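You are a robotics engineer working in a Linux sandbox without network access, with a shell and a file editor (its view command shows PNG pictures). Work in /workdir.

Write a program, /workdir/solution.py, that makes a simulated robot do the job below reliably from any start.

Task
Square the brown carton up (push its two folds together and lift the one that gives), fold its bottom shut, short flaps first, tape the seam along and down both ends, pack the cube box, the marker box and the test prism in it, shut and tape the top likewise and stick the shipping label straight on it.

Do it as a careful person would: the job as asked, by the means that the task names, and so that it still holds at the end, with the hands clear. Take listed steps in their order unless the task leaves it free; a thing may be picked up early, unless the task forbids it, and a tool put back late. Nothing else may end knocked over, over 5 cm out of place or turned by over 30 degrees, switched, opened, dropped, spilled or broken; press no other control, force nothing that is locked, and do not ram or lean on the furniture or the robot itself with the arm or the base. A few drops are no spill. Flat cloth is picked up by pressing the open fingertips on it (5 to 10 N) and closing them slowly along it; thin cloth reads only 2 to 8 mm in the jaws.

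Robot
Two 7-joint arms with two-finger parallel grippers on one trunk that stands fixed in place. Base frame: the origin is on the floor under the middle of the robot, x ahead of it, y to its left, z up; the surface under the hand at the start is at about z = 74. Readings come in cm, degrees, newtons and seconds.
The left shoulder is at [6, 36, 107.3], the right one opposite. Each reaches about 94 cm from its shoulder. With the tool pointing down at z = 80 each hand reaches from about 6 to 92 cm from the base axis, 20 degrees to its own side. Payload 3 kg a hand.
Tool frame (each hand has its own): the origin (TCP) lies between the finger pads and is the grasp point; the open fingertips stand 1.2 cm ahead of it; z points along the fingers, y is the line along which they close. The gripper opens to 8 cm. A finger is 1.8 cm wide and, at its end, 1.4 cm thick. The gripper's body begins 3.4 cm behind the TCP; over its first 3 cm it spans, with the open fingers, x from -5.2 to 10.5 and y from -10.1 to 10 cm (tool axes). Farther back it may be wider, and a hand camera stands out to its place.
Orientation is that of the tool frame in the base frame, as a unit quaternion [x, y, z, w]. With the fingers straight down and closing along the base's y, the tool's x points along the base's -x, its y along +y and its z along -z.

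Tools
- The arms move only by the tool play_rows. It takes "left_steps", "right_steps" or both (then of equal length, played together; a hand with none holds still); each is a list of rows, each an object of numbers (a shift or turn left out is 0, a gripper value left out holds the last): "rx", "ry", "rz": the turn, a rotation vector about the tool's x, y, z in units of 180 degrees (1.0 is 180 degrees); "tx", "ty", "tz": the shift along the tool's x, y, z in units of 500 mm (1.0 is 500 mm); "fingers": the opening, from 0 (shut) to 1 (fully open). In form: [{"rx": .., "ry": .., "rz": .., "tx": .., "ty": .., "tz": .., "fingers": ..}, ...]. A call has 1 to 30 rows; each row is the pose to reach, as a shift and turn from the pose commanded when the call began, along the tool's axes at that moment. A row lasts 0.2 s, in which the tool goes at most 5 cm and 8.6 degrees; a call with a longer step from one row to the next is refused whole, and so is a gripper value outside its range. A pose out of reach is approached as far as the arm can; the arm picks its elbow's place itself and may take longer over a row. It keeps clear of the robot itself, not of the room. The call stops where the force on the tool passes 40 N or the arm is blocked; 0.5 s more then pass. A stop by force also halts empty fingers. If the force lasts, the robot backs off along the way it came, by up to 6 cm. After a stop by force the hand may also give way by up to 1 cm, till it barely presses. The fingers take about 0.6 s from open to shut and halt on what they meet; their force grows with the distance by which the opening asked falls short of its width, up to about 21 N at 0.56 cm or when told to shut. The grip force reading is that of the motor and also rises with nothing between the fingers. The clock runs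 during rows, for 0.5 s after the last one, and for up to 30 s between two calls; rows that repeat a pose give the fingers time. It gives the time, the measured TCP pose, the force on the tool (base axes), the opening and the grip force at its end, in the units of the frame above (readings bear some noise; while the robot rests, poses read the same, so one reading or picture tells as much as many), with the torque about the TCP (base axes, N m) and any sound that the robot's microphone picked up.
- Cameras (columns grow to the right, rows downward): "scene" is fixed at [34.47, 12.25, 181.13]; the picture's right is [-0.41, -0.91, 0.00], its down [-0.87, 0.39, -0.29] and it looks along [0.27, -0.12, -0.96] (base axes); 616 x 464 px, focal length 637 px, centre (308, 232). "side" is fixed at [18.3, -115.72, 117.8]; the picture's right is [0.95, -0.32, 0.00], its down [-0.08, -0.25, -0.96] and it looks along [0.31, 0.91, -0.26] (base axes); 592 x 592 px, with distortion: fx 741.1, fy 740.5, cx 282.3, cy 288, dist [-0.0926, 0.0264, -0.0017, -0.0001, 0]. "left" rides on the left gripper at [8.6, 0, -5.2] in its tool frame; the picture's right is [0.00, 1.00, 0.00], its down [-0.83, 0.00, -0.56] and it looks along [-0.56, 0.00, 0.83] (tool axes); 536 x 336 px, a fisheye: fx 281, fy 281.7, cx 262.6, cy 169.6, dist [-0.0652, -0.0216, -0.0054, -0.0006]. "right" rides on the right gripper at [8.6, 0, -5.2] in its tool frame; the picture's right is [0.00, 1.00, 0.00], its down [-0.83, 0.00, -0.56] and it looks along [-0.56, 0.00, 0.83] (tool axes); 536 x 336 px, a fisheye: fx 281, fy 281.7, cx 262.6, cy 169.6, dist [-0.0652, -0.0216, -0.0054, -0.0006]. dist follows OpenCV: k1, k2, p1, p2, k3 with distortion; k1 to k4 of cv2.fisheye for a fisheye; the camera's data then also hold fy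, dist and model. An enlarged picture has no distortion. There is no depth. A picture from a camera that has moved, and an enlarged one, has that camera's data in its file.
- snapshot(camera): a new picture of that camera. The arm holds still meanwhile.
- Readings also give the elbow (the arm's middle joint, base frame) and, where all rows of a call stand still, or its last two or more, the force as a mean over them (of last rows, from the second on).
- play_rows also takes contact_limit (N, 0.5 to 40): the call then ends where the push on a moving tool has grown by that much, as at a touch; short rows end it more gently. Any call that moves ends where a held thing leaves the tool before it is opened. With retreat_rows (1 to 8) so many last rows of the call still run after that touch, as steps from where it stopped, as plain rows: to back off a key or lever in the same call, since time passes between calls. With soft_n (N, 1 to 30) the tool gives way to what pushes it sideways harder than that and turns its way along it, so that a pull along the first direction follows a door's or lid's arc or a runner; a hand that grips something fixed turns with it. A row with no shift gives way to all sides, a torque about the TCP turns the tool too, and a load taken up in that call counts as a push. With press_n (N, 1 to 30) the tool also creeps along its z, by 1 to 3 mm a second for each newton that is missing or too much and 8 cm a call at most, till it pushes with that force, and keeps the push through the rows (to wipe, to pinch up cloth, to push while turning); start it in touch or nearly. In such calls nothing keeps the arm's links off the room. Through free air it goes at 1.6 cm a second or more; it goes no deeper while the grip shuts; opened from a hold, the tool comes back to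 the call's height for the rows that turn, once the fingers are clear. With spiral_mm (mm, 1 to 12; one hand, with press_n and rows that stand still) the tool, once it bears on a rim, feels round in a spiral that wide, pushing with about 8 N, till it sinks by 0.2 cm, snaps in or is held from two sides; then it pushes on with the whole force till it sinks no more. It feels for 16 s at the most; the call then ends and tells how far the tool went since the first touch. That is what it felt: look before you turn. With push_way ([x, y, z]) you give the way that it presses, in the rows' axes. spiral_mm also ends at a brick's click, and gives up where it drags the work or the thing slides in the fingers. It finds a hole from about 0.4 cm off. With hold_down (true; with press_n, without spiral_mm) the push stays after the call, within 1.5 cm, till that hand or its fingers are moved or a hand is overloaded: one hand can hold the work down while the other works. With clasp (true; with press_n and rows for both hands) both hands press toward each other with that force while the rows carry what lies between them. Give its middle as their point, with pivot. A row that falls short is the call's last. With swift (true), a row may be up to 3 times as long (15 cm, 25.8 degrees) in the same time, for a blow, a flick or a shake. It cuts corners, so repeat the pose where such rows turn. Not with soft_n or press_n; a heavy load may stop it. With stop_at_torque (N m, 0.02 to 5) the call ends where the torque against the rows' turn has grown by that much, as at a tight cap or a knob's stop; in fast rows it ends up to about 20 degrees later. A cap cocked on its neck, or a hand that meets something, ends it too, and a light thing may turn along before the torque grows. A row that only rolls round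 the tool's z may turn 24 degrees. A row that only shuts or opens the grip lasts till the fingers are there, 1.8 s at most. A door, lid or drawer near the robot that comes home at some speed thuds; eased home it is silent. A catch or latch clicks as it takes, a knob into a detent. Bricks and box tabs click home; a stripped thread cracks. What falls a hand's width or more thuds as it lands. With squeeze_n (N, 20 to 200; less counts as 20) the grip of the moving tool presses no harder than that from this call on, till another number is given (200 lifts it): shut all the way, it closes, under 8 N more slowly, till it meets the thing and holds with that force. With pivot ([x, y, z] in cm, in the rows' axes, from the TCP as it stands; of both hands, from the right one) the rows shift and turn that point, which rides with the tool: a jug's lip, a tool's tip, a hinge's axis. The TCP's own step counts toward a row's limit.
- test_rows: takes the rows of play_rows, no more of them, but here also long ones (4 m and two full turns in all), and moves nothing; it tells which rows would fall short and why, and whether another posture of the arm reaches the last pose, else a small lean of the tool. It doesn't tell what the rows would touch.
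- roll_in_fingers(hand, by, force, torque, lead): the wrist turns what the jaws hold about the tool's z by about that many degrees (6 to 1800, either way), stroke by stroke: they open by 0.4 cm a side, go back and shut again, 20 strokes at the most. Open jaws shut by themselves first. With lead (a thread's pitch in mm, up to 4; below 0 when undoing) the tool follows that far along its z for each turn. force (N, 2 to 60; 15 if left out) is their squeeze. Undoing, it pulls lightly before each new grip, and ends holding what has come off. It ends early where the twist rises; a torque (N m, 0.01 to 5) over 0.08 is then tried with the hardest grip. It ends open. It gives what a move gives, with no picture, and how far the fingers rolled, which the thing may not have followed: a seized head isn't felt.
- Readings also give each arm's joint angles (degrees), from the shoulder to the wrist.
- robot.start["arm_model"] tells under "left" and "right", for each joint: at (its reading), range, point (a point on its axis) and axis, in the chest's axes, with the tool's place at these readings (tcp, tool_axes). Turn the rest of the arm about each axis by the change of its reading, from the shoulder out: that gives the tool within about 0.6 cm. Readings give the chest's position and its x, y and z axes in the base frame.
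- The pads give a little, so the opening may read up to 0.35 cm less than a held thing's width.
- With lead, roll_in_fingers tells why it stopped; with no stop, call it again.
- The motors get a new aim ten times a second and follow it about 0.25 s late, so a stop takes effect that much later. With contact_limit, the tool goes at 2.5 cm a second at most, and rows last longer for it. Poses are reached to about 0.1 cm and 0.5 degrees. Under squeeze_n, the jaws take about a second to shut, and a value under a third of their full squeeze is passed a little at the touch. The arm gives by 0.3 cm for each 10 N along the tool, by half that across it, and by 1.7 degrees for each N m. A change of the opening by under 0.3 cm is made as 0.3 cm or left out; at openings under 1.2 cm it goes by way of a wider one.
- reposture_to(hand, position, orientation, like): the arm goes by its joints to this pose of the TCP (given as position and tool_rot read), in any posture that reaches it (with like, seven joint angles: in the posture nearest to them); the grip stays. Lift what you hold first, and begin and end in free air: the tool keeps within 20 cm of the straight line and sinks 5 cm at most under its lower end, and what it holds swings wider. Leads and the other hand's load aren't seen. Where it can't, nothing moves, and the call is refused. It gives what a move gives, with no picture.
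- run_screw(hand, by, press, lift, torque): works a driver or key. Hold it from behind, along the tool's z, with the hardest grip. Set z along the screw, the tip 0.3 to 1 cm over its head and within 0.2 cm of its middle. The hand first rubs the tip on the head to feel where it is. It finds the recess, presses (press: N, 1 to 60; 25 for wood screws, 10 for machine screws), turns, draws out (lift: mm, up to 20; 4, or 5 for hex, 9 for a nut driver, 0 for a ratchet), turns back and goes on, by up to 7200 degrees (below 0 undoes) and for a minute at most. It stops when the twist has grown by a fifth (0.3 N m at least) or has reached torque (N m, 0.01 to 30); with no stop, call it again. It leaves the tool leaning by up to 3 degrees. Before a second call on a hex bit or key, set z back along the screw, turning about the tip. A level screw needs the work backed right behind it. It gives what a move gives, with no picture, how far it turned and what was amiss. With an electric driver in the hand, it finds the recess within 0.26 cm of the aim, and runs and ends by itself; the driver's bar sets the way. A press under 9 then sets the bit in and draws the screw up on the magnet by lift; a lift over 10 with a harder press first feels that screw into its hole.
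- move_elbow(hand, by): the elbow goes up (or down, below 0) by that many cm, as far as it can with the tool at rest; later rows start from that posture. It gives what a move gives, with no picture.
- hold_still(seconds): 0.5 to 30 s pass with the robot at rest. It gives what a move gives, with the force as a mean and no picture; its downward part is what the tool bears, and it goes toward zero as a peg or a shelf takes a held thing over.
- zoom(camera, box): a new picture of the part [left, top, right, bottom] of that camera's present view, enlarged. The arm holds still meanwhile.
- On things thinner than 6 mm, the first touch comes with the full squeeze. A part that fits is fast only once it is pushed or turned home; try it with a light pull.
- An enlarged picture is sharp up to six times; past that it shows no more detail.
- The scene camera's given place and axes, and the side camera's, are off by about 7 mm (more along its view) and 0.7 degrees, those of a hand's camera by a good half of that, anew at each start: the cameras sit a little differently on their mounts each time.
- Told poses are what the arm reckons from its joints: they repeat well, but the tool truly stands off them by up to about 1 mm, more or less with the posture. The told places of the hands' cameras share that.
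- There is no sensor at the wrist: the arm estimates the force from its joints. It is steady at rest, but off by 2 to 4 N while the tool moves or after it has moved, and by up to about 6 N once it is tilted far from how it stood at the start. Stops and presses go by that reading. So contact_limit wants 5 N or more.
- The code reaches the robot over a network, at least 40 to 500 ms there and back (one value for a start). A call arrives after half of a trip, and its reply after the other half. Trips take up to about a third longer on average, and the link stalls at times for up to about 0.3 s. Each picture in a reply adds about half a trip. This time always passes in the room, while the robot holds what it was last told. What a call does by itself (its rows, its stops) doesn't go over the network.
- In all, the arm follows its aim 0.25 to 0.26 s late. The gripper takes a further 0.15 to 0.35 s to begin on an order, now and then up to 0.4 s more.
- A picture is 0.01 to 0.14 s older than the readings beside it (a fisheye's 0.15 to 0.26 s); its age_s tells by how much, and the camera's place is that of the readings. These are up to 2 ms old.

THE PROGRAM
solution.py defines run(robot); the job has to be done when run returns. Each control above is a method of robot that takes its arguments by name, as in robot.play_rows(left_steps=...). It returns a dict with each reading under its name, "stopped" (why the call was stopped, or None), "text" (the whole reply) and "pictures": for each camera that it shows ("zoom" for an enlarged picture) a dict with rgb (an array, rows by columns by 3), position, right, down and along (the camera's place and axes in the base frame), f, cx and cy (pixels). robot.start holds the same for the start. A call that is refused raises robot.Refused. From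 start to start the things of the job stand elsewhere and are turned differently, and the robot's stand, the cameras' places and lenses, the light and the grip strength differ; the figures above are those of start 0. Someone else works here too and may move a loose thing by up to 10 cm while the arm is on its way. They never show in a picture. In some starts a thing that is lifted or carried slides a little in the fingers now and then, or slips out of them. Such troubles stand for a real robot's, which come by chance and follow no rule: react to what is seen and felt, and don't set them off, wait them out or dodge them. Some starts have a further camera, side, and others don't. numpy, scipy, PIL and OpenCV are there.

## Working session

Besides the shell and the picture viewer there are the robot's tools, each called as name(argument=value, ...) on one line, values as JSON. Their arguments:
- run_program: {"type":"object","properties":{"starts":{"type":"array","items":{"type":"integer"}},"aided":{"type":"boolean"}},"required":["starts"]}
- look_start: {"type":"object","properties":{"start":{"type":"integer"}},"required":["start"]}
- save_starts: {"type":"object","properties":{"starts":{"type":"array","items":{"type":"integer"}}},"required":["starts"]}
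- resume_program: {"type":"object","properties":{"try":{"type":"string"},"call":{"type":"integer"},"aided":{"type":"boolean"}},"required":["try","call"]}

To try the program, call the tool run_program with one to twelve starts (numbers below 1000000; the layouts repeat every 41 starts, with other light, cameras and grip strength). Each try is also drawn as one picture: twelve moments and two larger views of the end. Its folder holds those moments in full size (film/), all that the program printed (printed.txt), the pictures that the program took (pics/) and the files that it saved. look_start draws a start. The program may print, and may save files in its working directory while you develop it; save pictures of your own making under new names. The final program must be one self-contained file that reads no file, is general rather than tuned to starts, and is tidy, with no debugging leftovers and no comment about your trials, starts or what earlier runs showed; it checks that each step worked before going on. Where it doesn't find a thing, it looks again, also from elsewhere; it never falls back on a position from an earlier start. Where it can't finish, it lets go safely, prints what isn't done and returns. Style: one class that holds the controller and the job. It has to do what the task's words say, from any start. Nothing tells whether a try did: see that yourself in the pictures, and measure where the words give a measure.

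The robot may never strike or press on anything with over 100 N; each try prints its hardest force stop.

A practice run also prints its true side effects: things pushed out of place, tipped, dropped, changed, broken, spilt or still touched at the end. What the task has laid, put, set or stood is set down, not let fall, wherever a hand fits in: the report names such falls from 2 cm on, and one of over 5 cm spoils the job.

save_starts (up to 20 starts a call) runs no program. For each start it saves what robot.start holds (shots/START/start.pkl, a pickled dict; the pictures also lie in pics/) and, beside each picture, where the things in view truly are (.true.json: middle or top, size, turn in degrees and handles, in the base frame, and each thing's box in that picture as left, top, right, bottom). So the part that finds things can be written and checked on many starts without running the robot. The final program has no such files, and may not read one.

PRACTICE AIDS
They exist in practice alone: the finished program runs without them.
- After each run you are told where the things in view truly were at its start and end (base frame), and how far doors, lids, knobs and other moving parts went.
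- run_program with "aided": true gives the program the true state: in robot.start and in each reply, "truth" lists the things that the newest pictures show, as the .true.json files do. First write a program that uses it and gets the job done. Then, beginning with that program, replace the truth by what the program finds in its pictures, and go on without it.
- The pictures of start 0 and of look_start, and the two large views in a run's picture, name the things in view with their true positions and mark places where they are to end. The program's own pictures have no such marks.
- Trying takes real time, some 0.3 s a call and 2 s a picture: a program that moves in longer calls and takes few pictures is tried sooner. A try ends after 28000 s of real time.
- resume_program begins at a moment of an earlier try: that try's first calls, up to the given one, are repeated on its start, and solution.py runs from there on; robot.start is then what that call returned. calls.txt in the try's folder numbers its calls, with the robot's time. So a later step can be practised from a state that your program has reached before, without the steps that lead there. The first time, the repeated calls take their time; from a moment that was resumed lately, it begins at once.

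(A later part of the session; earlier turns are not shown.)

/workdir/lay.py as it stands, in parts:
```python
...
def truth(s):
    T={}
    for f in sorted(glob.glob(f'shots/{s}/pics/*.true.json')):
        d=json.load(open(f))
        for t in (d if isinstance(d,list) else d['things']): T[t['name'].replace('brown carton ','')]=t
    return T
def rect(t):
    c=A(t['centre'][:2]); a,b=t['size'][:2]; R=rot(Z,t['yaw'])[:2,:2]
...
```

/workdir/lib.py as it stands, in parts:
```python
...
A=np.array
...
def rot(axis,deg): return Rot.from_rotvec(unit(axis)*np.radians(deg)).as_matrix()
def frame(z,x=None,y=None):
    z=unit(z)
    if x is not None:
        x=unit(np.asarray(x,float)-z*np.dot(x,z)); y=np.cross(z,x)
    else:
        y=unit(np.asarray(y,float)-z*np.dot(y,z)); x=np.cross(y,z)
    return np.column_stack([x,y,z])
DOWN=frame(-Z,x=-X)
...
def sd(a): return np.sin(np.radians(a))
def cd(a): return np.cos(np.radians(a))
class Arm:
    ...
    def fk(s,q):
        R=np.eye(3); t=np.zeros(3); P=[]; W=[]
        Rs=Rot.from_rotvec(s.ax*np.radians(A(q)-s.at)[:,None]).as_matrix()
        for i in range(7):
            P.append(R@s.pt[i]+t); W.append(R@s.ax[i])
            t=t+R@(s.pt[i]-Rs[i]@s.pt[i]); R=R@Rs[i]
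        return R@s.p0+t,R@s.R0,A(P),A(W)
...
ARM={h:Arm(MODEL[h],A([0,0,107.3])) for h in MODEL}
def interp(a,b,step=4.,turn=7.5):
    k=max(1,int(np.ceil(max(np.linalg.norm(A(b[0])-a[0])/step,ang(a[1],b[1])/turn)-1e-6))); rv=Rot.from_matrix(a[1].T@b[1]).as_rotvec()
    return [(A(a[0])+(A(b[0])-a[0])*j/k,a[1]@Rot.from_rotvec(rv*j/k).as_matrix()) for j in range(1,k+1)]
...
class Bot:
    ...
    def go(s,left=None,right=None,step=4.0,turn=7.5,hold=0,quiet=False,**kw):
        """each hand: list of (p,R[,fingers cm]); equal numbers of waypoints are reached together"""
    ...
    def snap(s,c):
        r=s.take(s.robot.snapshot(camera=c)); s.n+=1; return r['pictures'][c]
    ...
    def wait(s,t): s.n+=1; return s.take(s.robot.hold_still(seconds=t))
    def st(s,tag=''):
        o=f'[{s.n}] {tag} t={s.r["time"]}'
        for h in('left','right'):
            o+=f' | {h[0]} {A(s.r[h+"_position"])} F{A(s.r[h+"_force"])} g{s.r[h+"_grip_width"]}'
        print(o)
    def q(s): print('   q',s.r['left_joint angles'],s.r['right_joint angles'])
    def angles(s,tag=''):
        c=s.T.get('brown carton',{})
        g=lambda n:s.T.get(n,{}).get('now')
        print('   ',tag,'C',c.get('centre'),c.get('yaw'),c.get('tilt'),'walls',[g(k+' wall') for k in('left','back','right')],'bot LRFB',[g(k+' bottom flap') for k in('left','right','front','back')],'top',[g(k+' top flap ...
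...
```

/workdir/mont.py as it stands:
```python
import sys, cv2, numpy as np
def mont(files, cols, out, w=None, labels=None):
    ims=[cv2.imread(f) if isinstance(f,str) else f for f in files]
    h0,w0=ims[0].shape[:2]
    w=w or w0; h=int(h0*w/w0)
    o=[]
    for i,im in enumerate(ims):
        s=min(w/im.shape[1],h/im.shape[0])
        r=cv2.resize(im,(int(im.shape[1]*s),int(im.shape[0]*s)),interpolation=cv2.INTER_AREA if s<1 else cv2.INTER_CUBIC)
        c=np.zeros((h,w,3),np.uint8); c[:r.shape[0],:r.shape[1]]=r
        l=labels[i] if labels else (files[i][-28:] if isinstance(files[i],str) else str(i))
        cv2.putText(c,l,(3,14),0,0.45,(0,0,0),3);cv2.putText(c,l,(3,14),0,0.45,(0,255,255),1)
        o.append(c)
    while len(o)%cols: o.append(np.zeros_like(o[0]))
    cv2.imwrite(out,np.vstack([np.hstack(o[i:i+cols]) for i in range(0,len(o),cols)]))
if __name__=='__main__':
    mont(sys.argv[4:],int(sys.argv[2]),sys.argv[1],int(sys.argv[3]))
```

View /workdir/v/a.png

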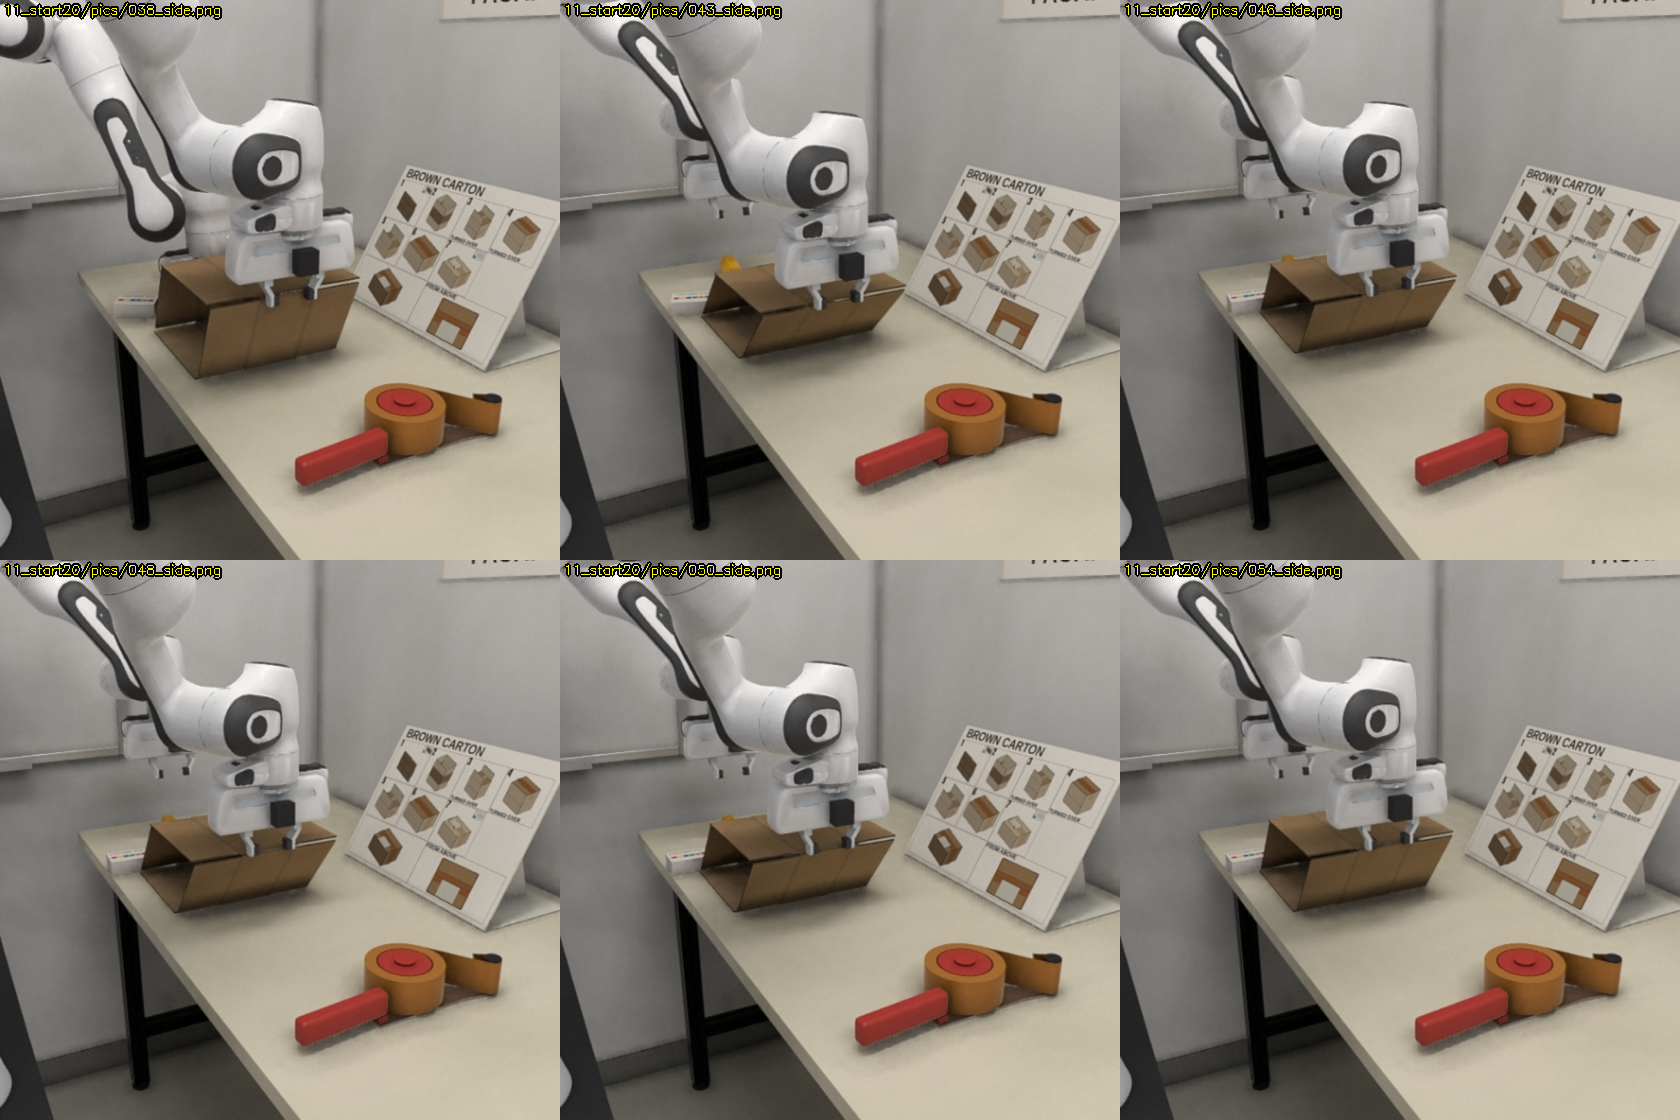

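```bash
cd /workdir; python3 - <<'E'
import re
s=open('lay.py').read()
s=s.replace("    return T\ndef rect","""    if 'brown carton' not in T:
        w=T.get('right wall') or T.get('back wall') or T.get('left wall'); v=-A(w['axis']); u=np.cross(v,Z)
        off={'right':11,'back':27,'left':5}[w['name'].split()[2]]
        T['brown carton']=dict(centre=list(A(w['pivot'])-u*off),yaw=float(np.degrees(np.arctan2(u[1],u[0]))))
    return T
def rect""")
open('lay.py','w').write(s)
E
python3 lay.py
```

```text
['back bottom flap', 'back top flap', 'back wall', 'brown carton', 'cube box', 'front bottom flap', 'front top flap', 'inside', 'label feeder', 'leaflet', 'left bottom flap', 'left top flap', 'left wall', 'marker box', 'red tape gun', 'right bottom flap', 'right top flap', 'right wall', 'shipping label', 'test prism']
```

View /workdir/v/a.png

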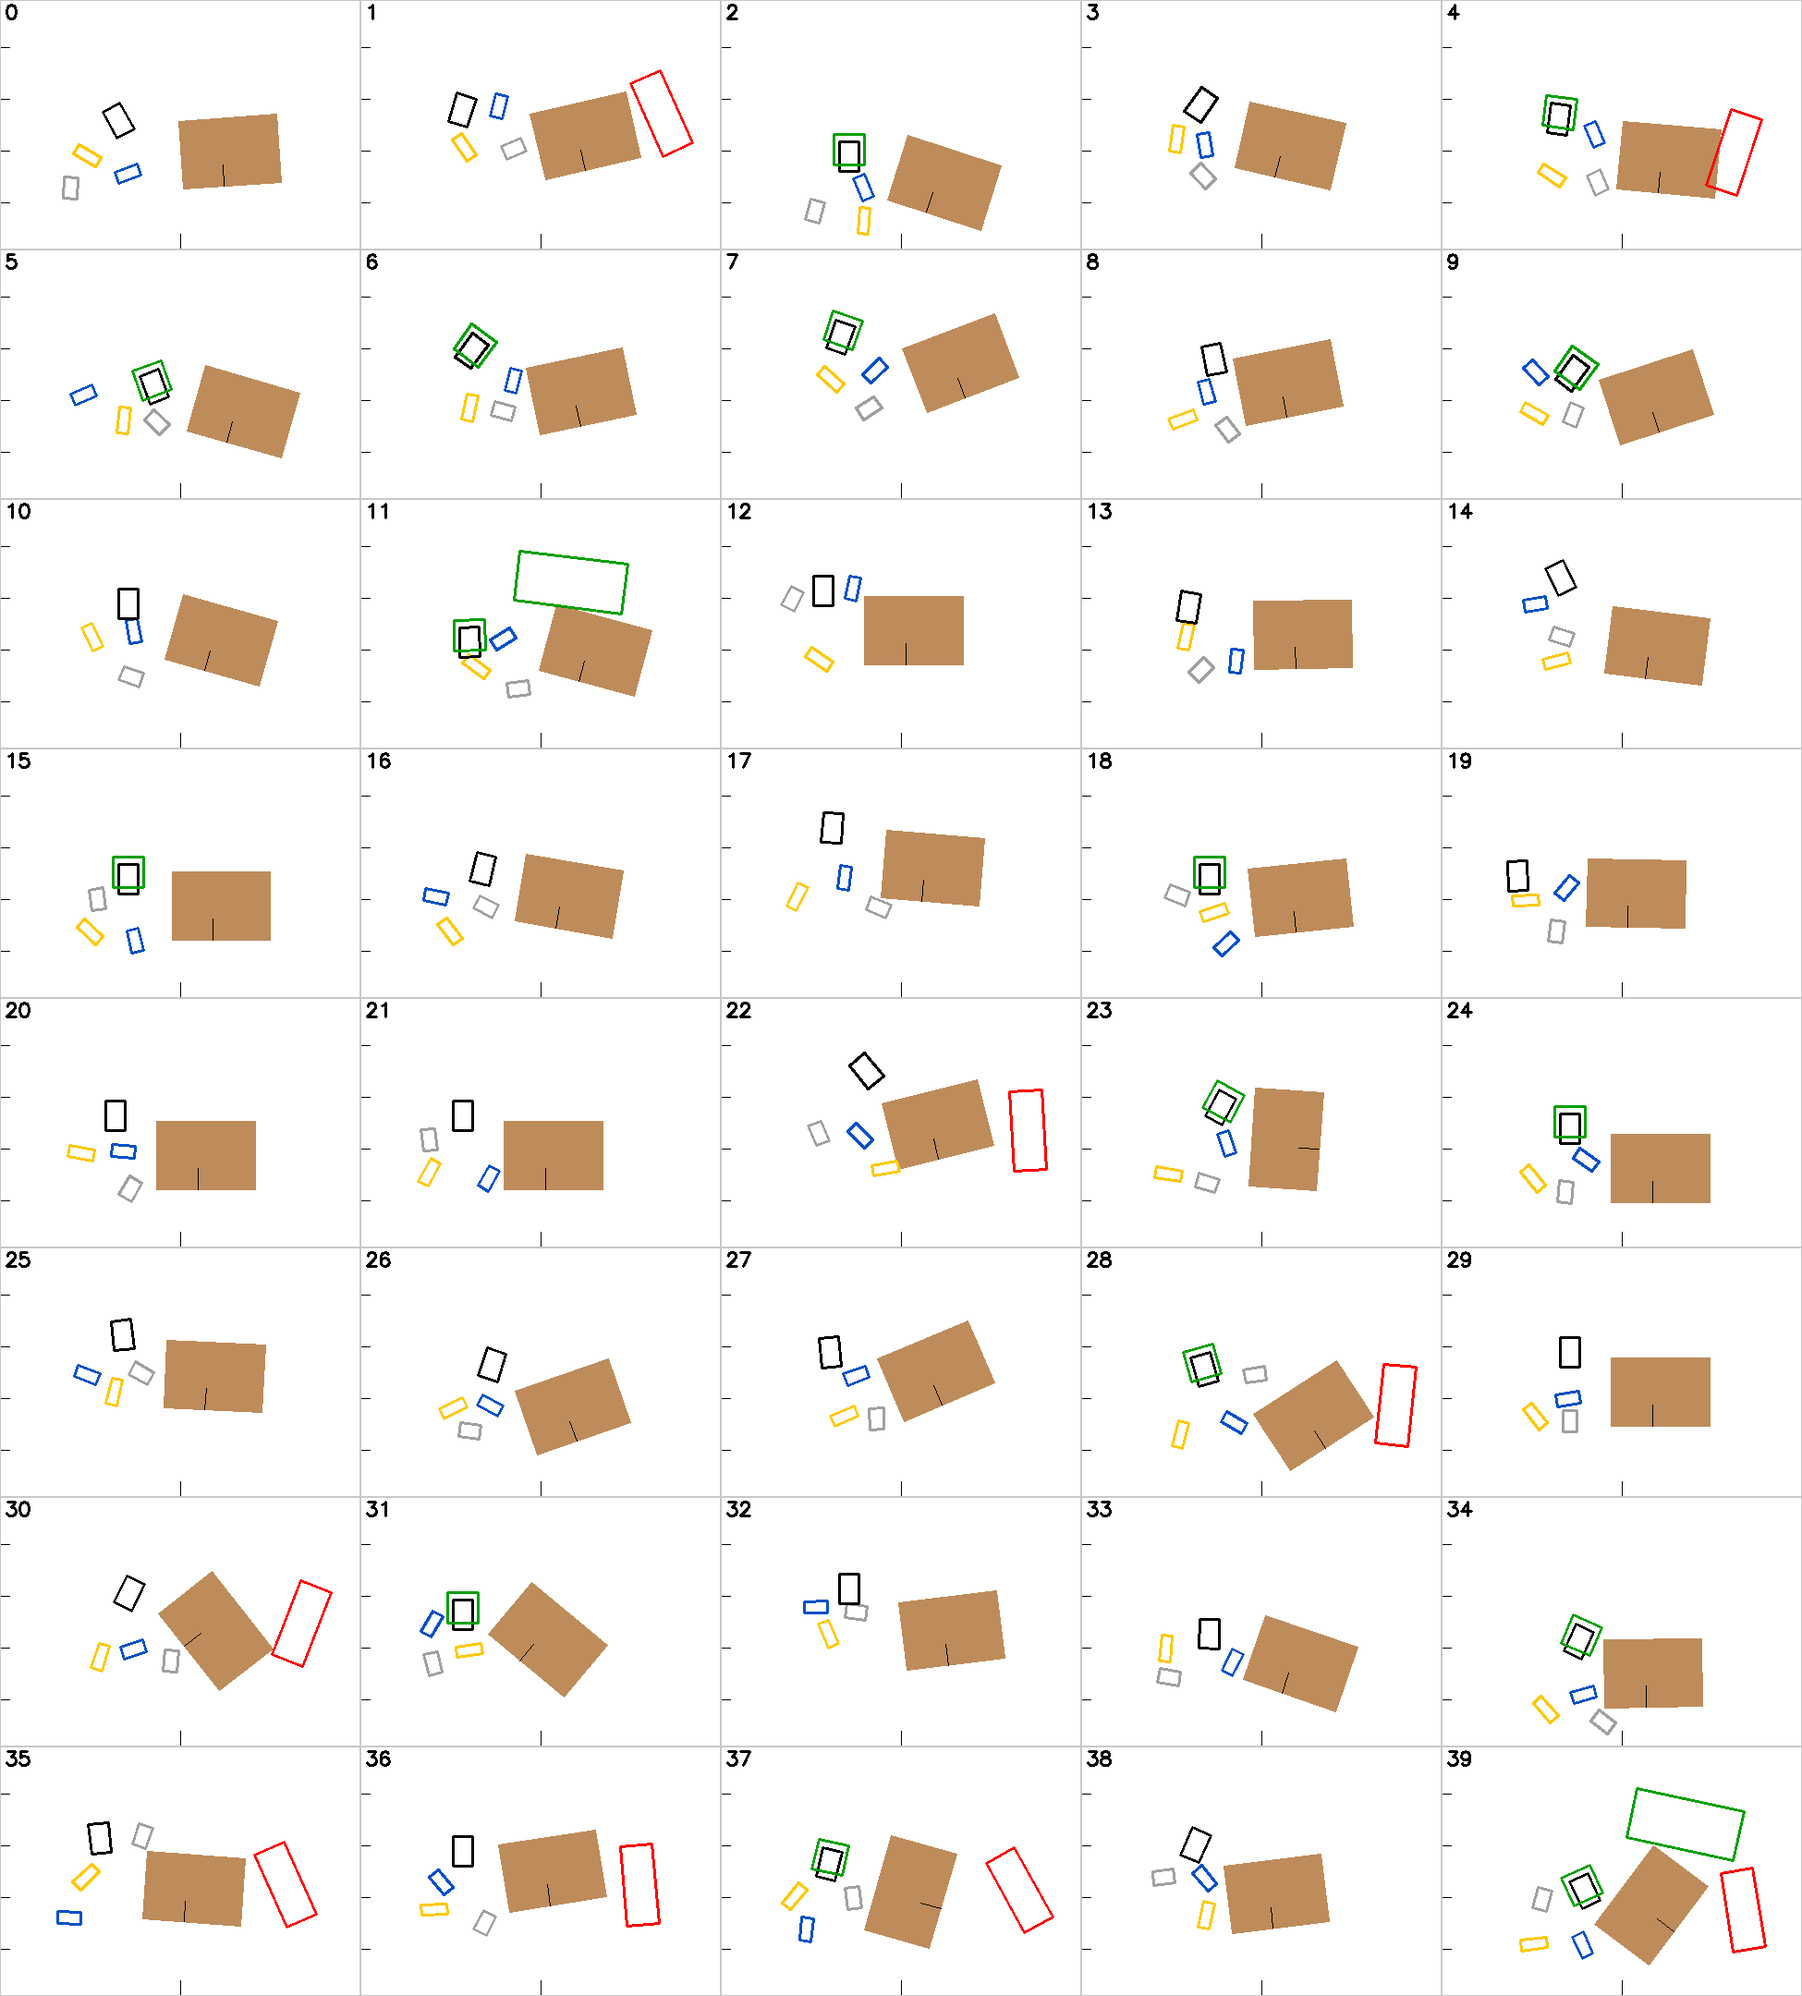

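```bash
cd /workdir; cat > sq.py <<'E'
def carton(b):
    c=b.T['brown carton']; C=A(c['centre']); C[2]=74; u=rot(Z,c['yaw'])@X; return C,u,np.cross(Z,u)
def cradle(C,u,th,tau=22,w=4.,depth=None):
    """tool pose: lower pad at the right wall, upper tip on the top wall"""
    top=.7+16*sd(th); d=w*sd(tau) if depth is None else depth
    if th>90-tau: a=11+(top-d-.35)*cd(th)/sd(th)+.35/sd(th)
    else: a=11+16*cd(th)+.35*sd(th)-(d-.35-.35*cd(th))*sd(tau)/cd(tau)
    R=frame(-Z*cd(tau)-u*sd(tau),y=-u); return C+u*a+Z*(top-d)+R@A([0,w/2,-1.2]),R
def stop(C,u,t,a=-11.,h=.25):
    R=frame(-Z*cd(t)+u*sd(t),x=-u); return C+u*a+Z*(h+1.8*sd(t))+R@A([.9,0,-1.2]),R
E
cat > e5.py <<'E'
def run(robot):
    b=Bot(robot); b.snap('scene'); C,u,v=carton(b); print(C,u)
    R=frame(-Z,y=-u); p=C+u*8
    b.go(right=[(p+Z*10,R,8),(p+Z*3,R)],hold=3); b.go(right=(p+Z*1.5,R),step=.2,contact_limit=6); b.st('touch')
    b.go(right=(None,None),hold=6,press_n=8); b.st('press'); p=b.cmd['right'][0]
    b.go(right=([59,-8,p[2]],DOWN),step=1,press_n=8); b.st('dragged'); b.go(right=(b.cmd['right'][0]+Z*8,None)); b.snap('scene'); b.angles()
    C,u,v=carton(b)
    pl,RL=stop(C,u,3,-11.6); pr,RR=cradle(C,u,2,depth=.6)
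    b.go(left=[(pl+Z*12,RL,5),(pl+Z*2,RL)],right=[(pr+u*1.2+Z*12,RR,4),(pr+u*1.2+Z*2,RR)],hold=3)
    b.go(left=(pl,RL),right=(pr+u*1.2,RR),step=.7,hold=3); b.st('down')
    b.go(left=stop(C,u,3,-11),right=(pr,RR),step=.5,hold=3); b.st('near'); b.snap('side'); b.angles()
    b.go(right=(pr-u*1.5,RR),step=.3,hold=3); b.st('push'); b.angles(); b.q()
    pre=lambda t:np.interp(t,[2,14,45],[1.5,1.5,.3])
    for a,e in((2,8),(8,20),(20,44),(44,60),(60,76)):
        ts=np.arange(a,e+1,2)
        b.go(right=[(cradle(C,u,t,depth=.6)[0]-u*pre(t),RR) for t in ts],left=[stop(C,u,np.interp(t,[14,50],[3,25])) for t in ts],step=1,hold=2); b.st(f'th{e}'); b.angles()
    b.snap('side'); b.angles(); b.q()
E
./mk sq.py e5.py
```

```text
(no output)
```

run_program(starts=[0], aided=true)

```text
start 0: the program ran to its end; ended at 37 s after 18 calls; force stops 1, the hardest at 40 N; side effects: parcel right is still touched; parcel back is still touched; parcel left is still touched; parcel markers is still touched; picture: runs/017_start0/film.png
truly, at the start (base frame, cm): brown carton middle [59.2, -11.2, 74.2], turned -86.0 degrees; cube box middle [45.8, 42.3, 75.5], turned -3.0 degrees; brown carton inside top [54.8, -11.6, 82.3], turned -86.0 degrees; marker box middle [51.3, 20.2, 75.7], turned 110.0 degrees; test prism middle [58.3, 35.9, 75.8], turned 150.0 degrees; shipping label middle [71.8, 23.9, 81.5], turned -61.0 degrees; brown carton left bottom flap middle [50.3, -8.9, 74.8], turned to 0.0 degrees (shut 90.0, open 0.0); brown carton front bottom flap middle [50.1, -11.9, 74.2], turned to 0.0 degrees (shut 90.0, open 0.0); brown carton left wall middle [59.0, -8.2, 74.8], turned to 2.0 degrees (shut 90.0, open 0.0); brown carton back bottom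 flap middle [51.3, -27.9, 75.1], turned to 0.0 degrees (shut 90.0, open 0.0); brown carton back wall middle [60.4, -27.2, 75.1], turned to 178.0 degrees (shut 90.0, open 0.0); brown carton right bottom flap middle [51.9, -30.8, 74.5], turned to -0.0 degrees (shut 90.0, open 0.0); brown carton right wall middle [60.7, -30.2, 74.5], turned to 2.0 degrees (shut 90.0, open 0.0); brown carton left top flap middle [67.7, -7.6, 74.8], turned to 0.0 degrees (shut 90.0, open 0.0); brown carton front top flap middle [68.3, -10.5, 74.2], turned to 0.0 degrees (shut 90.0, open 0.0); brown carton back top flap middle [69.5, -26.5, 75.1], turned to 0.0 degrees (shut 90.0, open 0.0)
truly, at the end (base frame, cm): brown carton middle [57.4, -0.9, 74.9], turned -81.0 degrees; cube box middle [45.8, 42.3, 75.5], turned -3.0 degrees; brown carton inside top [53.1, -2.2, 83.1], turned -81.0 degrees; marker box middle [51.4, 20.0, 75.7], turned 110.0 degrees; test prism middle [58.3, 35.9, 75.8], turned 150.0 degrees; shipping label middle [71.8, 23.9, 81.5], turned -61.0 degrees; brown carton left wall middle [55.9, 8.1, 83.7], turned to 79.3 degrees (shut 90.0, open 0.0); brown carton back wall middle [58.0, -4.9, 90.8], turned to 100.7 degrees (shut 90.0, open 0.0); brown carton right wall middle [59.4, -14.0, 82.1], turned to 79.3 degrees (shut 90.0, open 0.0); brown carton left top flap middle [64.6, 9.5, 83.7], turned to 0.0 degrees (shut 90.0, open 0.0); brown carton left bottom flap middle [47.3, 6.7, 83.7], turned to 0.0 degrees (shut 90.0, open 0.0); brown carton right bottom flap middle [50.8, -15.3, 82.0], turned to -0.0 degrees (shut 90.0, open 0.0); brown carton right top flap middle [68.1, -12.6, 82.0], turned to -0.0 degrees (shut 90.0, open 0.0); brown carton back bottom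 flap middle [49.0, -6.4, 90.8], turned to 0.0 degrees (shut 90.0, open 0.0); brown carton back top flap middle [67.0, -3.5, 90.8], turned to 0.0 degrees (shut 90.0, open 0.0); brown carton front top flap middle [66.4, 0.5, 74.9], turned to 0.1 degrees (shut 90.0, open 0.0)
truly, parts that move: brown carton left bottom flap turns from 90 (shut) to 0 (open) degrees: 0 at the start, 0 to 0 on the way, 0 at the end; brown carton front bottom flap turns from 90 (shut) to 0 (open) degrees: 0 at the start, 0 to 0.3 on the way, 0.3 at the end; brown carton left wall turns from 90 (shut) to 0 (open) degrees: 2 at the start, 2 to 79.3 on the way, 79.3 at the end; brown carton back bottom flap turns from 90 (shut) to 0 (open) degrees: 0 at the start, 0 to 0 on the way, 0 at the end; brown carton back wall turns from 90 (shut) to 0 (open) degrees: 178 at the start, 100.7 to 178 on the way, 100.7 at the end; brown carton right bottom flap turns from 90 (shut) to 0 (open) degrees: -0 at the start, -0 to -0 on the way, -0 at the end; brown carton right wall turns from 90 (shut) to 0 (open) degrees: 2 at the start, 2 to 79.3 on the way, 79.3 at the end; brown carton left top flap turns from 90 (shut) to 0 (open) degrees: 0 at the start, 0 to 0 on the way, 0 at the end
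3] g8.0 | r [ 59.76 -19.19  76.46] F[-1.5 -1.1  7.9] g8.0
[5] dragged t=10.2 | l [ 56.55  37.61 107.22] F[0.7 0.5 0.4] g8.0 | r [59.03 -8.09 76.45] F[-0.3 -5.1  8.5] g8.0
     C [57.3, -0.8, 74.2] -81.0 0 walls [2.0, 178.0, 2.0] bot LRFB [0.0, -0.0, 0.0, 0.0] top [0.0, None, 0.1, 0.0]
   ! 8 stopped in row 16 (right hand): the force on the tool passed its limit at 40 N (the readings are from after the stop); the commanded pose is now the measured one []
[9] down t=17.9 | l [55.3  11.58 75.48] F[-1.1  1.4  0.4] g5.0 | r [ 61.45 -27.28  76.49] F[0.5 1.7 1.6] g4.01
[10] near t=19.9 | l [55.47 11.06 75.5 ] F[-0.7  1.9  0.4] g5.0 | r [ 61.28 -26.18  76.45] F[ 0.  -0.3  1. ] g4.01
     C [57.3, -0.8, 74.2] -81.0 0 walls [2.0, 178.0, 2.0] bot LRFB [0.0, -0.0, 0.0, 0.0] top [0.0, None, 0.1, 0.0]
[12] push t=22.5 | l [55.43 11.55 75.45] F[-2.8 11.4  2.4] g5.02 | r [ 61.24 -25.25  76.52] F[  2.3 -11.6   0.6] g4.28
     C [57.2, -0.2, 74.2] -81.0 0 walls [2.0, 178.0, 2.0] bot LRFB [0.0, -0.0, 0.0, 0.0] top [0.0, None, 0.1, 0.0]
   q [16.2, 34.4, 8.6, 125.1, -7.7, 19.7, -50.4] [-7.0, 35.7, 14.9, 120.4, 27.2, 28.8, -27.8]
[13] th8 t=24.4 | l [55.43 11.59 75.45] F[-2.7 12.2  2.6] g5.02 | r [ 61.23 -25.17  78.23] F[  2.7 -11.9  -0.2] g4.29
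     C [57.2, -0.1, 74.7] -81.0 3 walls [2.0, 178.0, 2.0] bot LRFB [0.0, -0.0, 0.0, 0.0] top [0.0, None, 0.1, 0.0]
[14] th20 t=27.0 | l [55.35 11.72 75.36] F[-1.7 14.  -0.4] g5.02 | r [ 61.22 -24.75  81.55] F[  3.4 -13.3   0. ] g4.31
     C [57.1, 0.0, 75.6] -81.0 8 walls [2.0, 178.0, 2.0] bot LRFB [0.0, -0.0, 0.0, 0.0] top [0.0, None, 0.1, 0.0]
[15] th44 t=30.7 | l [55.41 11.45 76.04] F[-2.8  3.2  6.5] g5.02 | r [ 60.54 -21.63  87.08] F[ 1.6 -3.3 -0.2] g4.08
     C [57.2, -0.6, 74.7] -81.0 2 walls [45.1, 134.9, 45.1] bot LRFB [0.0, -0.0, 0.3, 0.0] top [0.0, None, 0.1, 0.0]
[16] th60 t=33.6 | l [55.51 11.45 76.44] F[-3.3  1.3 13.2] g5.0 | r [ 60.1  -18.27  89.91] F[ 0.6 -3.5  2.3] g4.07
     C [57.3, -0.7, 74.9] -81.0 4 walls [62.6, 117.4, 62.6] bot LRFB [0.0, -0.0, 0.3, 0.0] top [0.0, None, 0.1, 0.0]
[17] th76 t=37.0 | l [55.54 11.49 76.49] F[-3.   1.8 14.6] g5.0 | r [ 59.5  -14.29  91.74] F[ 1.9 -5.2  4.1] g4.12
     C [57.4, -0.9, 74.9] -81.0 4 walls [79.2, 100.8, 79.2] bot LRFB [0.0, -0.0, 0.3, 0.0] top [0.0, None, 0.1, 0.0]
     C [57.4, -0.9, 74.9] -81.0 4 walls [79.3, 100.7, 79.3] bot LRFB [0.0, -0.0, 0.3, 0.0] top [0.0, -0.0, 0.1, 0.0]
   q [-12.8, 39.6, 33.6, 131.4, 0.4, 4.8, -68.2] [0.3, 17.1, 18.3, 123.0, 24.9, 40.0, -10.2]
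```

```bash
cd /workdir; cat runs/017_start0/calls.txt | cut -c1-100 | tail -5; cat > e6.py <<'E'
def run(robot):
    b=Bot(robot); b.snap('side'); C,u,v=carton(b)
    RR=cradle(C,u,80)[1]; way=lambda:[float(x) for x in b.cmd['right'][1].T@-Z]
    b.go(right=(cradle(C,u,80)[0]+Z*.3,RR),step=.3,hold=2); b.st('seat'); b.angles()
    b.go(right=(None,None),hold=8,press_n=18,push_way=way(),hold_down=True); b.st('press'); b.angles()
    pl,RL=b.cmd['left']; b.go(left=[(pl-u*2+Z*4,RL),(pl-u*20+Z*20,RL)],step=2); b.st('left away'); b.angles()
    for a,e in((80,100),(100,120),(120,135),(135,148)):
        off=b.cmd['right'][0]-cradle(C,u,a)[0]; off=Z*off[2]
        b.go(right=[(cradle(C,u,t)[0]+(off if a<110 else Z*0),RR) for t in np.linspace(a,e,9)],step=1,hold=2,**(dict(press_n=15,push_way=way()) if a<110 else {})); b.st(f'th{e}'); b.snap('side'); b.angles()
    b.go(right=[(cradle(C,u,t)[0]+Z*.5,RR) for t in np.arange(148,88,-4)]+[(cradle(C,u,90)[0]+Z*5+u*3,RR)],step=1); b.wait(1); b.snap('side'); b.angles('released')
E
./mk sq.py e6.py
```

```text
14 27.0 s play_rows
15 30.7 s play_rows
16 33.6 s play_rows
17 37.0 s play_rows
18 37.2 s snapshot
```

resume_program(try="017_start0", call=17, aided=true)

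```text
start 0: the program ran to its end; ended at 70 s after 16 calls; force stops 1, the hardest at 40 N; side effects: none; picture: runs/018_start0/film.png
truly, at the start (base frame, cm): brown carton middle [59.2, -11.2, 74.2], turned -86.0 degrees; cube box middle [45.8, 42.3, 75.5], turned -3.0 degrees; brown carton inside top [54.8, -11.6, 82.3], turned -86.0 degrees; marker box middle [51.3, 20.2, 75.7], turned 110.0 degrees; test prism middle [58.3, 35.9, 75.8], turned 150.0 degrees; shipping label middle [71.8, 23.9, 81.5], turned -61.0 degrees; brown carton left bottom flap middle [50.3, -8.9, 74.8], turned to 0.0 degrees (shut 90.0, open 0.0); brown carton front bottom flap middle [50.1, -11.9, 74.2], turned to 0.0 degrees (shut 90.0, open 0.0); brown carton left wall middle [59.0, -8.2, 74.8], turned to 2.0 degrees (shut 90.0, open 0.0); brown carton back bottom flap middle [51.3, -27.9, 75.1], turned to 0.0 degrees (shut 90.0, open 0.0); brown carton back wall middle [60.4, -27.2, 75.1], turned to 178.0 degrees (shut 90.0, open 0.0); brown carton right bottom flap middle [51.9, -30.8, 74.5], turned to -0.0 degrees (shut 90.0, open 0.0); brown carton right wall middle [60.7, -30.2, 74.5], turned to 2.0 degrees (shut 90.0, open 0.0); brown carton left top flap middle [67.7, -7.6, 74.8], turned to 0.0 degrees (shut 90.0, open 0.0); brown carton front top flap middle [68.3, -10.5, 74.2], turned to 0.0 degrees (shut 90.0, open 0.0); brown carton back top flap middle [69.5, -26.5, 75.1], turned to 0.0 degrees (shut 90.0, open 0.0)
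truly, at the end (base frame, cm): brown carton middle [56.1, 5.7, 74.2], turned -81.0 degrees; cube box middle [45.8, 42.3, 75.5], turned -3.0 degrees; brown carton inside top [51.7, 5.0, 82.3], turned -81.0 degrees; marker box middle [51.3, 21.5, 75.7], turned 106.0 degrees; test prism middle [58.3, 35.9, 75.8], turned 150.0 degrees; shipping label middle [71.8, 23.9, 81.5], turned -61.0 degrees; brown carton back wall middle [58.5, -9.2, 80.0], turned to 160.2 degrees (shut 90.0, open 0.0); brown carton back top flap middle [67.5, -7.7, 80.0], turned to 0.0 degrees (shut 90.0, open 0.0); brown carton back bottom flap middle [49.5, -10.6, 80.0], turned to 0.0 degrees (shut 90.0, open 0.0); brown carton right wall middle [59.1, -12.7, 76.9], turned to 19.8 degrees (shut 90.0, open 0.0); brown carton right top flap middle [67.7, -11.2, 76.9], turned to -0.0 degrees (shut 90.0, open 0.0); brown carton right bottom flap middle [50.4, -14.1, 76.9], turned to -0.0 degrees (shut 90.0, open 0.0); label feeder middle [74.1, 25.1, 77.7], turned -61.0 degrees; brown carton left wall middle [55.5, 9.2, 77.3], turned to 19.8 degrees (shut 90.0, open 0.0); brown carton left top flap middle [64.1, 10.6, 77.3], turned to 0.0 degrees (shut 90.0, open 0.0); brown carton left bottom flap middle [46.9, 7.8, 77.3], turned to 0.0 degrees (shut 90.0, open 0.0)
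truly, parts that move: brown carton left bottom flap turns from 90 (shut) to 0 (open) degrees: 0 at the start, 0 to 0 on the way, 0 at the end; brown carton front bottom flap turns from 90 (shut) to 0 (open) degrees: 0 at the start, 0 to 0.3 on the way, 0.3 at the end; brown carton left wall turns from 90 (shut) to 0 (open) degrees: 2 at the start, 2 to 82.3 on the way, 19.8 at the end; brown carton back bottom flap turns from 90 (shut) to 0 (open) degrees: 0 at the start, 0 to 0 on the way, 0 at the end; brown carton back wall turns from 90 (shut) to 0 (open) degrees: 178 at the start, 97.7 to 178 on the way, 160.2 at the end; brown carton right bottom flap turns from 90 (shut) to 0 (open) degrees: -0 at the start, -0 to -0 on the way, -0 at the end; brown carton right wall turns from 90 (shut) to 0 (open) degrees: 2 at the start, 2 to 82.3 on the way, 19.8 at the end; brown carton left top flap turns from 90 (shut) to 0 (open) degrees: 0 at the start, 0 to 0 on the way, 0 at the end
[2] seat t=39.4 | l [55.5  11.63 76.55] F[-2.8  6.2 16.4] g5.0 | r [ 59.53 -13.64  91.89] F[ -2.  -12.1  20.8] g4.1
     C [57.4, -1.0, 74.9] -81.0 4 walls [82.0, 98.0, 82.0] bot LRFB [0.0, -0.0, 0.3, 0.0] top [0.0, -0.0, 0.1, 0.0]
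[3] press t=42.0 | l [55.52 11.63 76.55] F[-2.6  6.1 16.3] g5.0 | r [ 59.56 -13.57  91.92] F[ -0.4 -11.2  18.4] g4.12
     C [57.5, -1.0, 74.9] -81.0 4 walls [82.3, 97.7, 82.3] bot LRFB [0.0, -0.0, 0.3, 0.0] top [0.0, -0.0, 0.1, 0.0]
   ! 4 None ['the left forearm leant on something, up to 17 N']
   ! off left 1.74 2.4 [-101.6, 19.9, 99.6, 145.7, 8.9, 34.7, -90.2]
[4] left away t=46.0 | l [52.38 31.92 94.9 ] F[ 1.3  0.9 -0.4] g5.0 | r [ 59.53 -13.29  91.97] F[ 0.2 -4.5 18.3] g4.01
     C [57.4, -0.9, 74.2] -80.0 0 walls [79.4, 100.6, 79.4] bot LRFB [0.0, -0.0, 0.3, 0.0] top [0.0, -0.0, 0.1, 0.0]
   ! 5 None ['the left forearm leant on something, up to 18 N']
[5] th100 t=49.1 | l [52.39 31.97 94.89] F[ 1.1  0.6 -0.5] g5.0 | r [58.18 -7.67 88.17] F[-0.6  1.2  2.1] g4.05
     C [56.1, 5.2, 74.2] -81.0 0 walls [30.3, 149.7, 30.3] bot LRFB [0.0, -0.0, 0.3, 0.0] top [0.0, -0.0, 0.1, 0.0]
   ! 7 None ['the left forearm leant on something, up to 16 N']
[7] th120 t=52.3 | l [52.45 31.99 94.86] F[-0.4  0.5  1. ] g5.0 | r [57.87 -3.51 82.61] F[0.5 1.5 1.3] g4.05
     C [56.1, 5.7, 74.2] -81.0 0 walls [19.8, 160.2, 19.8] bot LRFB [0.0, -0.0, 0.3, 0.0] top [0.0, -0.0, 0.1, 0.0]
[9] th135 t=56.7 | l [52.44 31.99 94.87] F[-0.4  0.5  0.9] g5.0 | r [57.36 -0.81 86.39] F[0.2 0.5 1. ] g4.05
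     C [56.1, 5.7, 74.2] -81.0 0 walls [19.8, 160.2, 19.8] bot LRFB [0.0, -0.0, 0.3, 0.0] top [0.0, -0.0, 0.1, 0.0]
[11] th148 t=60.0 | l [52.44 31.99 94.86] F[-0.5  0.3  0.8] g5.0 | r [57.12  0.62 83.51] F[1.4 0.8 1. ] g4.05
     C [56.1, 5.7, 74.2] -81.0 0 walls [19.8, 160.2, 19.8] bot LRFB [0.0, -0.0, 0.3, 0.0] top [0.0, -0.0, 0.1, 0.0]
    released C [56.1, 5.7, 74.2] -81.0 0 walls [19.8, 160.2, 19.8] bot LRFB [0.0, -0.0, 0.3, 0.0] top [0.0, -0.0, 0.1, 0.0]
```

View /workdir/runs/018_start0/film.png

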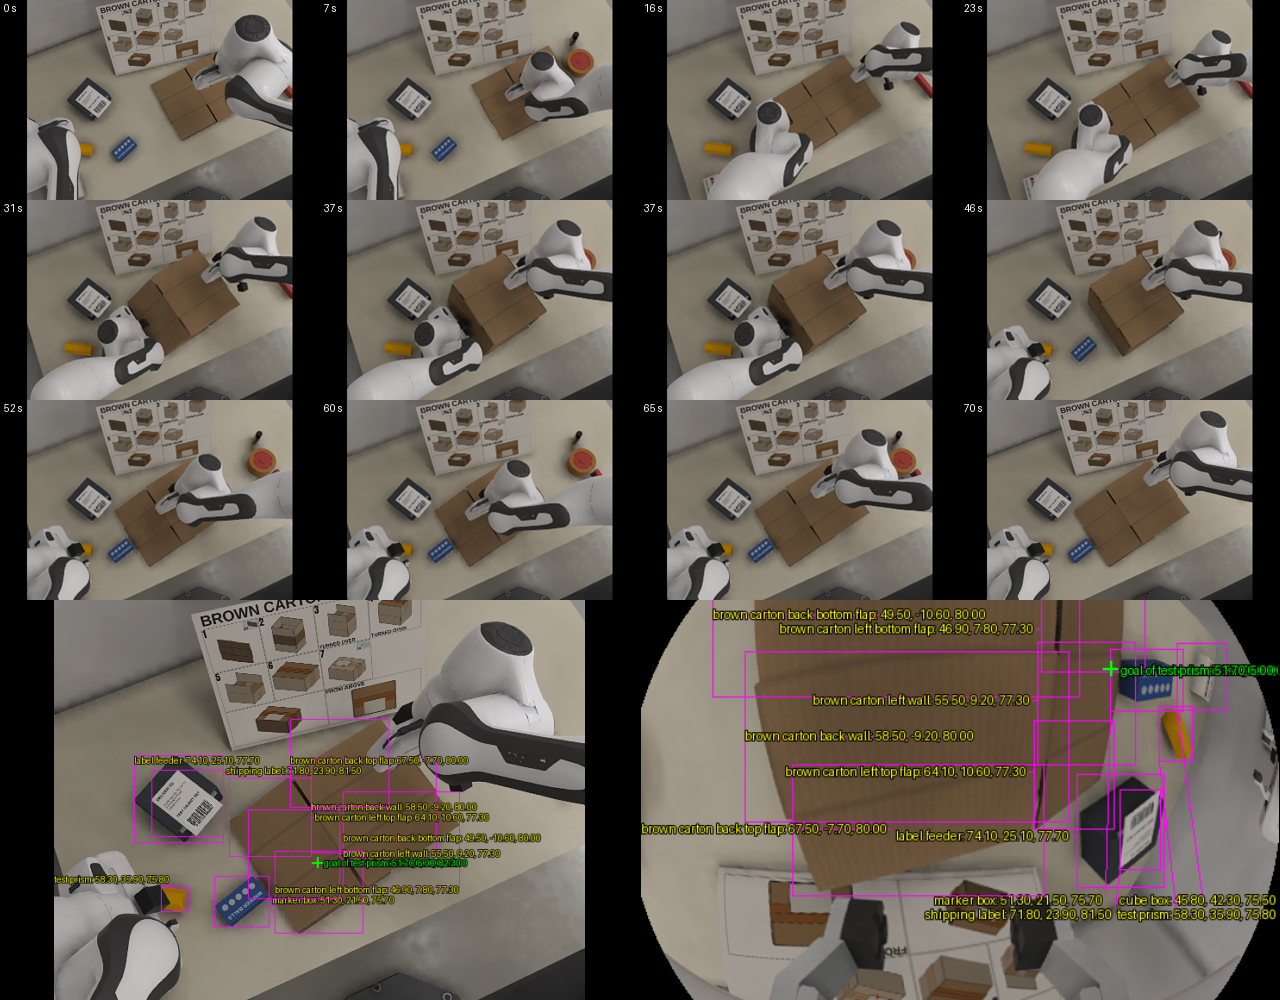

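```bash
cd /workdir; python3 - <<'E'
from lib import *
for h,q in(('left',[-101.6, 19.9, 99.6, 145.7, 8.9, 34.7, -90.2]),('left',[-12.8, 39.6, 33.6, 131.4, 0.4, 4.8, -68.2])):
    p,R,P,W=ARM[h].fk(q); print(p,R.T.round(2).tolist()); print(P); print('cam',p+R@A([9.3,0,-6.3]),'j6axis',W[5])
E
grep -n "forearm" -r runs/*/printed.txt | head
```

```text
[52.4  31.96 94.88] [[-0.14, 0.9, -0.42], [0.99, 0.16, 0.0], [0.07, -0.42, -0.91]]
[[  6.    36.   107.3 ]
 [  6.    36.   107.3 ]
 [  3.84  46.54 137.01]
 [ 12.06  46.91 137.48]
 [ 42.29  39.16 113.63]
 [ 42.29  39.16 113.63]
 [ 51.71  36.12 103.95]]
cam [50.66 42.91 96.68] j6axis [-0.14  0.9  -0.42]
[55.51 11.43 76.46] [[-0.15, 0.91, -0.38], [0.99, 0.17, 0.01], [0.07, -0.38, -0.92]]
[[  6.    36.   107.3 ]
 [  6.    36.   107.3 ]
 [ 25.65  40.46 131.65]
 [ 31.82  37.19 127.27]
 [ 45.52  20.86  94.27]
 [ 45.52  20.86  94.27]
 [ 54.81  15.21  85.69]]
cam [53.65 22.28 78.71] j6axis [ 0.22  0.91 -0.35]
runs/018_start0/printed.txt:5:   ! 4 None ['the left forearm leant on something, up to 17 N']
runs/018_start0/printed.txt:9:   ! 5 None ['the left forearm leant on something, up to 18 N']
runs/018_start0/printed.txt:12:   ! 7 None ['the left forearm leant on something, up to 16 N']
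```

```bash
cd /workdir; ls runs/018_start0/pics | head -30; python3 mont.py v/a.png 2 800 runs/018_start0/pics/018_side.png runs/018_start0/pics/02[2-4]_side.png
```

```text
024_side.json
024_side.png
030_side.json
030_side.png
033_side.json
033_side.png
035_side.json
035_side.png
038_side.json
038_side.png
043_side.json
043_side.png[ WARN:0@0.009] global loadsave.cpp:275 findDecoder imread_('runs/018_start0/pics/018_side.png'): can't open/read file: check file path/integrity
Traceback (most recent call last):
  File "/workdir/mont.py", line 17, in <module>
    mont(sys.argv[4:],int(sys.argv[2]),sys.argv[1],int(sys.argv[3]))
    ~~~~^^^^^^^^^^^^^^^^^^^^^^^^^^^^^^^^^^^^^^^^^^^^^^^^^^^^^^^^^^^^
  File "/workdir/mont.py", line 4, in mont
    h0,w0=ims[0].shape[:2]
          ^^^^^^^^^^^^
AttributeError: 'NoneType' object has no attribute 'shape'
```

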